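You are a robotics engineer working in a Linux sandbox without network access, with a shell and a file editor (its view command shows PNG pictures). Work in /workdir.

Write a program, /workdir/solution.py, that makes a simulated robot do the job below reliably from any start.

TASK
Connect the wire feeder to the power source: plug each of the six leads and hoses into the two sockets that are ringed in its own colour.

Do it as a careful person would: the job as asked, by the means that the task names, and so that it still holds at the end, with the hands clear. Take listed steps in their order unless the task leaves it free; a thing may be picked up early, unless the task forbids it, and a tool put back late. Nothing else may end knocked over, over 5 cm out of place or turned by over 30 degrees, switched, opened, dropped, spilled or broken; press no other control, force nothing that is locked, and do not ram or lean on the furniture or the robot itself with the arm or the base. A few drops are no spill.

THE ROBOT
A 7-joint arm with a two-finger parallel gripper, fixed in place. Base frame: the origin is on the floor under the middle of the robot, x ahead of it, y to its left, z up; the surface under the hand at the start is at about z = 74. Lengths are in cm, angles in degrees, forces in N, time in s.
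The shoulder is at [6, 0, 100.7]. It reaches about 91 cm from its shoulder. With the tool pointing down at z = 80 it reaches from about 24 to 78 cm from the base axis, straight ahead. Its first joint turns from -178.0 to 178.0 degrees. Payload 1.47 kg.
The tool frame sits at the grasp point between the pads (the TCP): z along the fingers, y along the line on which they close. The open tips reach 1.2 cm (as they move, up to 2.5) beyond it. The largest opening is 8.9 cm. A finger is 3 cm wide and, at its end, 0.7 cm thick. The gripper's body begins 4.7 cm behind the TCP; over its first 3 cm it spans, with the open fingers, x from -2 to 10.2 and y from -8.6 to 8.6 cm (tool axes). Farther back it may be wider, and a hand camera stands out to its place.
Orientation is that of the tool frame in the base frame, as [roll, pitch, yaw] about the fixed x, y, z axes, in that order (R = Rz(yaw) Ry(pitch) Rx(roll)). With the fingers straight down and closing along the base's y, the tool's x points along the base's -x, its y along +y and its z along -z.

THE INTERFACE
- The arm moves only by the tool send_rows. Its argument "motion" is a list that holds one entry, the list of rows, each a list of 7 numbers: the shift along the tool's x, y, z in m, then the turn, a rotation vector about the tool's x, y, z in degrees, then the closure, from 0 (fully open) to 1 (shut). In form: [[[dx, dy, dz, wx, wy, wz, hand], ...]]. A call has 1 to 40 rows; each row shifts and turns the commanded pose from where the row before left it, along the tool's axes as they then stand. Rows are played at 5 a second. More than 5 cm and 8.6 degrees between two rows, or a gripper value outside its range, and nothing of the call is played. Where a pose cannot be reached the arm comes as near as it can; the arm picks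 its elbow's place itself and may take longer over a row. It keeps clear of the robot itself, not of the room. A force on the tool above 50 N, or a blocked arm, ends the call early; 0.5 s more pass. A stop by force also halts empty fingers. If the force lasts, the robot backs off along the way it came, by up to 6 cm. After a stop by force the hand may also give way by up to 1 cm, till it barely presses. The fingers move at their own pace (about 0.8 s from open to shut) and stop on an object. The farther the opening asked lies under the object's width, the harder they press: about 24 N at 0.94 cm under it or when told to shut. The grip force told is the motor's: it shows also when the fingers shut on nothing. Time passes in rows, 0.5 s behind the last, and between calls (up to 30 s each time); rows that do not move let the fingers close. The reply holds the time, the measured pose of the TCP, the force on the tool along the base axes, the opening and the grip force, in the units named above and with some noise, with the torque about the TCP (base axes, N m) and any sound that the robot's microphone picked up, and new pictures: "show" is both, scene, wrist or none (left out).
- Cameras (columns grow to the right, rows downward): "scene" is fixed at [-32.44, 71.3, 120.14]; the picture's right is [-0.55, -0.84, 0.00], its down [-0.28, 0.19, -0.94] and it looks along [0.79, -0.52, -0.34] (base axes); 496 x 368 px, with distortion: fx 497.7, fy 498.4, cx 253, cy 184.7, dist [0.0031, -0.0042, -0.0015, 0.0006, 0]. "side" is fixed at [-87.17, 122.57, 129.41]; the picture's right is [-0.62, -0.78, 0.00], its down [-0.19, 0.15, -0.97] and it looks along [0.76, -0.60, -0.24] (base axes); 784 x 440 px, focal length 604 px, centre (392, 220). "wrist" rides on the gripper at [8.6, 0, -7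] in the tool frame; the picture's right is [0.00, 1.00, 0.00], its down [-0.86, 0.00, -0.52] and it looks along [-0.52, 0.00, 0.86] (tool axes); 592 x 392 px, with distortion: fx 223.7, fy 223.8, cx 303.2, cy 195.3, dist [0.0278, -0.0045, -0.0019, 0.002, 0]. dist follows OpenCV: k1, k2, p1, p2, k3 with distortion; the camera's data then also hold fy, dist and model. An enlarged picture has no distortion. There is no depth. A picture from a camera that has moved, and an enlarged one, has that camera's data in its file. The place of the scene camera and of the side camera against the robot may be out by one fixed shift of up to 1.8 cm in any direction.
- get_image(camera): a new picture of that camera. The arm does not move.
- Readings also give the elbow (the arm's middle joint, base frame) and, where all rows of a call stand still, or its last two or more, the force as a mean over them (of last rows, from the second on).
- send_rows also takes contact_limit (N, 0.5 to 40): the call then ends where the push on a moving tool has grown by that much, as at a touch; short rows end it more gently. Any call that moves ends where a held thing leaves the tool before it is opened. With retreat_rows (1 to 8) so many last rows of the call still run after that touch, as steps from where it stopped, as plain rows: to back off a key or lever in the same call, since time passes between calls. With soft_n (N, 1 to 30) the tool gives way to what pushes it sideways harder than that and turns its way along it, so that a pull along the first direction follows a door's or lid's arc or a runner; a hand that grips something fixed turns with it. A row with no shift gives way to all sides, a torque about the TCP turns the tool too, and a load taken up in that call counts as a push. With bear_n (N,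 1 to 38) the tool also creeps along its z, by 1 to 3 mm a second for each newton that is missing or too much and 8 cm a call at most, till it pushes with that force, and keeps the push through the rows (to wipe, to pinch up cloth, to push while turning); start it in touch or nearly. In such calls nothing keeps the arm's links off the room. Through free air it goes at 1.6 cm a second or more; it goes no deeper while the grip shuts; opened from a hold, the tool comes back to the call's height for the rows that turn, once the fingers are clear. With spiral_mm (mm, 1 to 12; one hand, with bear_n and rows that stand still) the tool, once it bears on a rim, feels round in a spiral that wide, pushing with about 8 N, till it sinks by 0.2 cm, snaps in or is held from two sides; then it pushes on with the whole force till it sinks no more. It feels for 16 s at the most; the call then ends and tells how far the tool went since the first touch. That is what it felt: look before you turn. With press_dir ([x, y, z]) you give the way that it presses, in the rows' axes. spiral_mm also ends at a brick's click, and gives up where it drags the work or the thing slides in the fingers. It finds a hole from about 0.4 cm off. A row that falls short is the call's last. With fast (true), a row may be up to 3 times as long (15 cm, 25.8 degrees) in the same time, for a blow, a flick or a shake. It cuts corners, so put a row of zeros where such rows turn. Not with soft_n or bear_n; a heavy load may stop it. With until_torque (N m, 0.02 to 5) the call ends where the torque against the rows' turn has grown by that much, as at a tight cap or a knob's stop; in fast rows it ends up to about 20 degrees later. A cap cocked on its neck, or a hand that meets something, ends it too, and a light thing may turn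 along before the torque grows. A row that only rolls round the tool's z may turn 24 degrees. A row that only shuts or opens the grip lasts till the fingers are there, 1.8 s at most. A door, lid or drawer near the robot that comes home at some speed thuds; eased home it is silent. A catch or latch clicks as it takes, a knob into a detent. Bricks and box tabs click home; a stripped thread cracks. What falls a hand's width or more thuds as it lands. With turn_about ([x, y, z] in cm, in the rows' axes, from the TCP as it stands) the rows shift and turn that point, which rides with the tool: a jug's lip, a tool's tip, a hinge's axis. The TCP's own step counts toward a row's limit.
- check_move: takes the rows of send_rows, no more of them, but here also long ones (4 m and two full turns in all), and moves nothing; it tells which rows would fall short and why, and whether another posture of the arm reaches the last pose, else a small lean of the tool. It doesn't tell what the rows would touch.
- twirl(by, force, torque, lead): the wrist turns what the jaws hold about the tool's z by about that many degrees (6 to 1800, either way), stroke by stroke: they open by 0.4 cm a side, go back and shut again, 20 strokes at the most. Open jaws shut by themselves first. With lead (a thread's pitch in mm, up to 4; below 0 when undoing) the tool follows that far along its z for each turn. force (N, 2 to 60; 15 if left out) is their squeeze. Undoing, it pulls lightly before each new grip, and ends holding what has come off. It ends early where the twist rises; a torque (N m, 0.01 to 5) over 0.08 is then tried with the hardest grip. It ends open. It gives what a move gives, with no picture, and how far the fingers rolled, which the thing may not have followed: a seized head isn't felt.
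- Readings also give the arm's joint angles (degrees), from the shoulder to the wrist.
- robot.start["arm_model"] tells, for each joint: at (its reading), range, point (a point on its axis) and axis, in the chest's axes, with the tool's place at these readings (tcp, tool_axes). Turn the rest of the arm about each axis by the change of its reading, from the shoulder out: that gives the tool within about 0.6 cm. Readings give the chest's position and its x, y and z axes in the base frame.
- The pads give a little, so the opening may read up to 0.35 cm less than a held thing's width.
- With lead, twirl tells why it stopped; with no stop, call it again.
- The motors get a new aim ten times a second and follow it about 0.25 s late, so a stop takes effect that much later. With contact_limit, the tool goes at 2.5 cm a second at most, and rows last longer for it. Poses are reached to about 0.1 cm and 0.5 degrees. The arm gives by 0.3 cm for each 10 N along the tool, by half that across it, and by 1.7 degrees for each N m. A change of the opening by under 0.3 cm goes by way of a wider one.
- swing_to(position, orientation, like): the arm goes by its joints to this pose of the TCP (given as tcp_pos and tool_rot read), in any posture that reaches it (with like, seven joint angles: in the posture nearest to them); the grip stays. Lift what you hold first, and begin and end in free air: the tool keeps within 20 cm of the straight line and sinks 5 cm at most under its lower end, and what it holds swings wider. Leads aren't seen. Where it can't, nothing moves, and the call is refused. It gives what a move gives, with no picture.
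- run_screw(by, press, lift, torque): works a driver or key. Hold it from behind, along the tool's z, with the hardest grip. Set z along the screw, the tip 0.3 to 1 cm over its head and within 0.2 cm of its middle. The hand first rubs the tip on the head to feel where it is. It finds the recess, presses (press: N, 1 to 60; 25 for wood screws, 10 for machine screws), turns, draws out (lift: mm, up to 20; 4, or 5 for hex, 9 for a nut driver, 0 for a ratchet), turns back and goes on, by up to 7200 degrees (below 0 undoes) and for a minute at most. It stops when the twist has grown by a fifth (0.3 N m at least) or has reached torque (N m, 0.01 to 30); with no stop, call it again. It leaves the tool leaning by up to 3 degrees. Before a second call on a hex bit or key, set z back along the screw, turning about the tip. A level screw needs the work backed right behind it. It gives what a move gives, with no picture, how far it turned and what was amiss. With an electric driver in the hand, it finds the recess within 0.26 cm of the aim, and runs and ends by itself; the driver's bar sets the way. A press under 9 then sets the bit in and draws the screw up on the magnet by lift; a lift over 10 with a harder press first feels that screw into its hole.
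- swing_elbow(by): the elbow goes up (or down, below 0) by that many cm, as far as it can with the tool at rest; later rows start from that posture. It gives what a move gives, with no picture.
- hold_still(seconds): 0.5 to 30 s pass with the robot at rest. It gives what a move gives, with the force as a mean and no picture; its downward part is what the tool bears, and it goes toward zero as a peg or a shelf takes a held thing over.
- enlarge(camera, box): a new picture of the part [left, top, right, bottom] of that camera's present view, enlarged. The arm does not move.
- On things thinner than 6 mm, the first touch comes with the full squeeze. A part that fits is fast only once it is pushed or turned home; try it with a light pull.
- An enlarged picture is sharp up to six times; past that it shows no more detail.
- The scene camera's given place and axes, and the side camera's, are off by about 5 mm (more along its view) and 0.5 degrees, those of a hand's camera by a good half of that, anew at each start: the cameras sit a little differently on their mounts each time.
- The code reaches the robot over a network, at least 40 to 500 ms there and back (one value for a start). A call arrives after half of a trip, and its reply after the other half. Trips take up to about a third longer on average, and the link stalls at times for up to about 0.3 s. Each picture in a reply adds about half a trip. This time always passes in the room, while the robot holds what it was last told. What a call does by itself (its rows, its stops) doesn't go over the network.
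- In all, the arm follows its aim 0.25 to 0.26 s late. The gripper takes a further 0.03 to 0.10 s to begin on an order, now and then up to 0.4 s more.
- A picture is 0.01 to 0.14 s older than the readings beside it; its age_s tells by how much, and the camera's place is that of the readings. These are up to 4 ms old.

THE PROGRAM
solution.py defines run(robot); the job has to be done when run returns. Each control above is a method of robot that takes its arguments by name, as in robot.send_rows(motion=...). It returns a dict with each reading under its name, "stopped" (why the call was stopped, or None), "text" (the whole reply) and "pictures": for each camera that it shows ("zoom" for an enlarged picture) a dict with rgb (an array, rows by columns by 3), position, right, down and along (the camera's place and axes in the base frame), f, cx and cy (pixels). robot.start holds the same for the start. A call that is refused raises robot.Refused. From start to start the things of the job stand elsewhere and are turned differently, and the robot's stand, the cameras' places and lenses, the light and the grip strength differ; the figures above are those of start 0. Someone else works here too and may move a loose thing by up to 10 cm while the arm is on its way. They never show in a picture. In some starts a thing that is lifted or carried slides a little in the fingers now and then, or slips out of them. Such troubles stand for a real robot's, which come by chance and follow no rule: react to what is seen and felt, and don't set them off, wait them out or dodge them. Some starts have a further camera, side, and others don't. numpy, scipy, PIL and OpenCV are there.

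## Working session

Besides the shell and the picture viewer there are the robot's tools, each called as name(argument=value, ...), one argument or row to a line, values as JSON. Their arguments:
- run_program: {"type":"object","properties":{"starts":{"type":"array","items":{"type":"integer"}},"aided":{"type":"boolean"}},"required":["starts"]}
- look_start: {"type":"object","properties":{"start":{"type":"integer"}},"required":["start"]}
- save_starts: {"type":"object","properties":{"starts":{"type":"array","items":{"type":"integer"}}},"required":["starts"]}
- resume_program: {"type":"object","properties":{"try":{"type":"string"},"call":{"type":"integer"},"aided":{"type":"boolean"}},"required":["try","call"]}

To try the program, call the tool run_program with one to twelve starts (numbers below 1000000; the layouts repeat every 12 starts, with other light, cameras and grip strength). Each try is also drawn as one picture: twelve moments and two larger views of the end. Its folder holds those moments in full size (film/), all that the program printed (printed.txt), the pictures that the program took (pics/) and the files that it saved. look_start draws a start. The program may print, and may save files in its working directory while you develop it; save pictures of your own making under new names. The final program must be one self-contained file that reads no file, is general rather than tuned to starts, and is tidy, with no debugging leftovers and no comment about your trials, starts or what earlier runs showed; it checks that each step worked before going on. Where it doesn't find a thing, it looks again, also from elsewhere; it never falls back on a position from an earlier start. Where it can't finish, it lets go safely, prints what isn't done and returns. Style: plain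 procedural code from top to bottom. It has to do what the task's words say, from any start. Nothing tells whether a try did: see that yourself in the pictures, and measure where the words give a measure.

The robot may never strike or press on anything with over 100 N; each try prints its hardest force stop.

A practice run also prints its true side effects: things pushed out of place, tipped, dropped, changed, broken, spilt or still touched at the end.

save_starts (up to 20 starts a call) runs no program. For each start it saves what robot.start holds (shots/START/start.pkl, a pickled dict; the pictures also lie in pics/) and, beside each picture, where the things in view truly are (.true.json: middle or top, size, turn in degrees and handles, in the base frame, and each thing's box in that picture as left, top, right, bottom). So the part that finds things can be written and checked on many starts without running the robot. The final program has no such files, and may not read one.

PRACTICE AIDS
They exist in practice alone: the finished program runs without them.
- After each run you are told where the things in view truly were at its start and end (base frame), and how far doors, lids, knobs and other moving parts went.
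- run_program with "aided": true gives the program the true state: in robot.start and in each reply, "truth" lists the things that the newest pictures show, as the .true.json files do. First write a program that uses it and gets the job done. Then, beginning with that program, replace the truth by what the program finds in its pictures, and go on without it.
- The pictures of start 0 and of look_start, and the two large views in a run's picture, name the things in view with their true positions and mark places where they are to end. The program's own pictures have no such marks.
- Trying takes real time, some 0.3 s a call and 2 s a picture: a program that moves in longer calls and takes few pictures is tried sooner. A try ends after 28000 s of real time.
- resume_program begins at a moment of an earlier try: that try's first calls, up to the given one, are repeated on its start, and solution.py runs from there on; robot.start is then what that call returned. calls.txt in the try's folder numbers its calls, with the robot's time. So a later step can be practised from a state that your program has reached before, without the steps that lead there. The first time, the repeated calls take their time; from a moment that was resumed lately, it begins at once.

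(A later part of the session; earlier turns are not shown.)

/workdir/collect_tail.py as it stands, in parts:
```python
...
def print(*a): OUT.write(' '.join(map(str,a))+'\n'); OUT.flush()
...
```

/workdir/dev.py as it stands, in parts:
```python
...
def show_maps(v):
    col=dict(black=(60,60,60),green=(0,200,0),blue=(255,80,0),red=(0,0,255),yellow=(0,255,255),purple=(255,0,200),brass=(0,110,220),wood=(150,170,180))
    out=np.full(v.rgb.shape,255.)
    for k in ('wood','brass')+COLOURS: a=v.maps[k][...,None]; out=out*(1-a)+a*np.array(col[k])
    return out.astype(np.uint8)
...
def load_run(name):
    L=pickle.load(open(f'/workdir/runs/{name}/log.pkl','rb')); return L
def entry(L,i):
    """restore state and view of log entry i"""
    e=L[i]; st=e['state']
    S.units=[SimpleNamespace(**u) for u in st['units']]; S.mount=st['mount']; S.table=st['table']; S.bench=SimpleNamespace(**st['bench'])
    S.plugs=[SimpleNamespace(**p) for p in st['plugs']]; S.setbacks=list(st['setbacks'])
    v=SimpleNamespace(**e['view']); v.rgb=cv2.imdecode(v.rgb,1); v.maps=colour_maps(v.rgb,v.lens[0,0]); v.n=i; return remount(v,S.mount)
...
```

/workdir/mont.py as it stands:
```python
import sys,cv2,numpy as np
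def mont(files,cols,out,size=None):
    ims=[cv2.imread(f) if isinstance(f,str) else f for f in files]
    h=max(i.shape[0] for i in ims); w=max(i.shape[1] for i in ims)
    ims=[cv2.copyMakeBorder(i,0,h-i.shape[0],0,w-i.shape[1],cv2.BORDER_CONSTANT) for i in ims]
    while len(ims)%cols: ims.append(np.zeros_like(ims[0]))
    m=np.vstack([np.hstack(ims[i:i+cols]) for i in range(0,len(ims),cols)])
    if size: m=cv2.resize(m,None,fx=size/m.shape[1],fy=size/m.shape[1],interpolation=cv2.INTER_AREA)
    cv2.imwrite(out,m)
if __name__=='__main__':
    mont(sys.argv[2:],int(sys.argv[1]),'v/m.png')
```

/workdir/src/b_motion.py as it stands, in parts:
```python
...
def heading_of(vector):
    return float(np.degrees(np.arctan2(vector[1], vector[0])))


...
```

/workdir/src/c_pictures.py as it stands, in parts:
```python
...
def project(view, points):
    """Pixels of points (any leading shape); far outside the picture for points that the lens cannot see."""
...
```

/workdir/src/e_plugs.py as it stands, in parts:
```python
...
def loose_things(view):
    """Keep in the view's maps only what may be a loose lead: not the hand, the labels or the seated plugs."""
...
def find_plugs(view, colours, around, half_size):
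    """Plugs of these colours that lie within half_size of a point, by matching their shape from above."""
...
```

View /workdir/v/m.png

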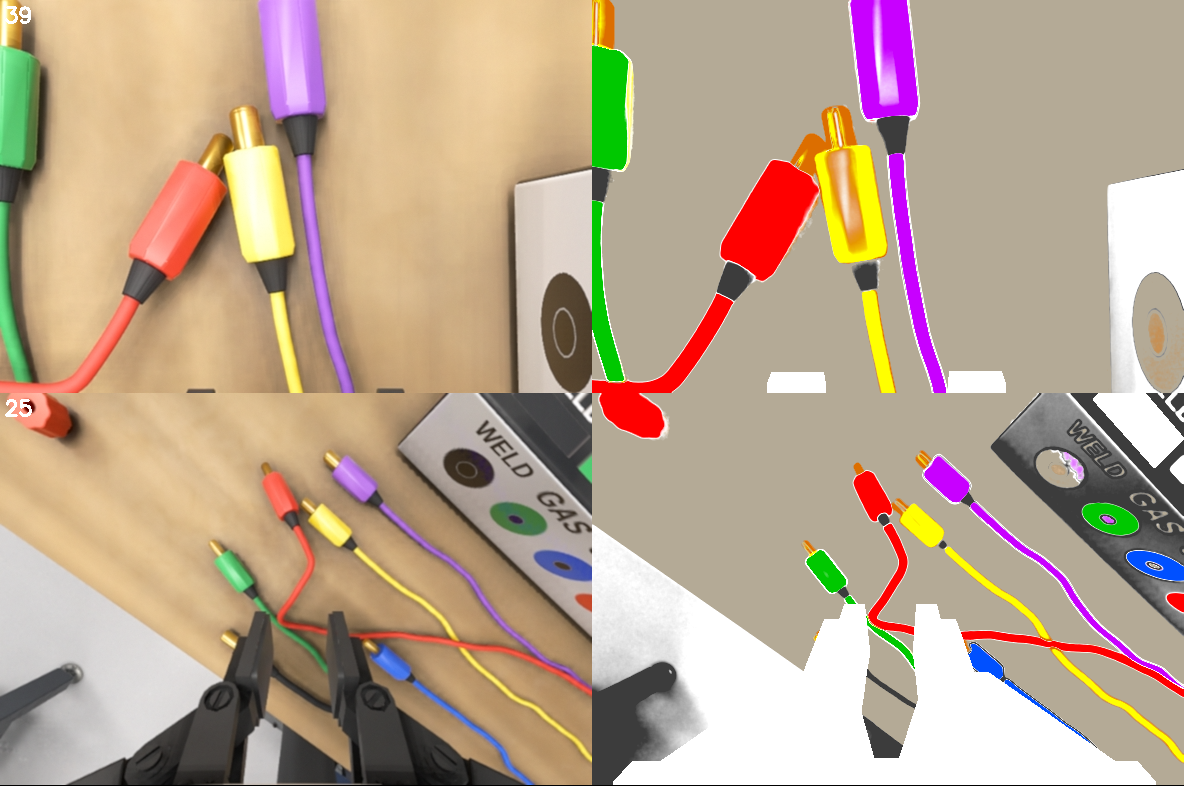

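```bash
cd /workdir && python3 - <<'EOF'
from dev import *
L=load_run('019_start27'); ims=[]
v=loose_things(entry(L,21)); q=project(v,np.array([52.,45,74.9])).astype(int); print(q,v.place)
print([(p.colour,p.middle.round(1),round(heading_of(p.axis)),round(p.score,2)) for p in find_plugs(v,['red','yellow'],v.place,34.)])
for im in (v.rgb[:,:,::-1],show_maps(v)):
    im=cv2.copyMakeBorder(im,60,60,60,60,0)[q[1]:q[1]+120,q[0]:q[0]+120]; ims.append(cv2.resize(im,None,fx=3,fy=3,interpolation=cv2.INTER_CUBIC))
mont(ims,2,'v/m.png')
EOF
```

```text
[390  98] [ 40.66902312  30.23540622 107.19451332]
[('red', array([52.4, 47.2, 74.9]), -84, 0.51), ('red', array([51.4, 27. , 74.9]), -72, 0.28), ('red', array([50.9, 43.7, 74.9]), -120, 0.27), ('red', array([54.2, 22.2, 74.9]), 132, 0.27), ('yellow', array([52.9, 42. , 74.9]), 96, 0.86), ('yellow', array([53.2, 43.7, 74.9]), -96, 0.41), ('yellow', array([52.9, 40.2, 74.9]), 84, 0.3)]
```

View /workdir/v/m.png

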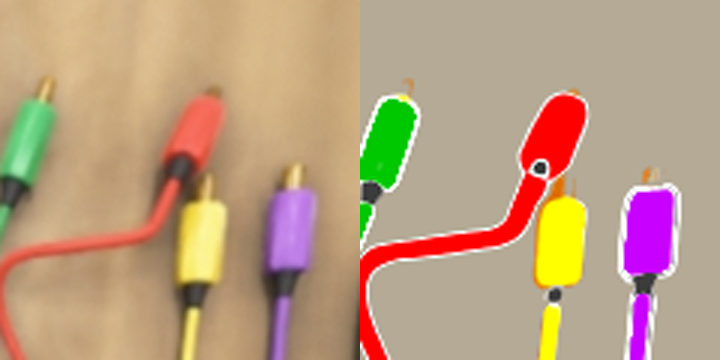

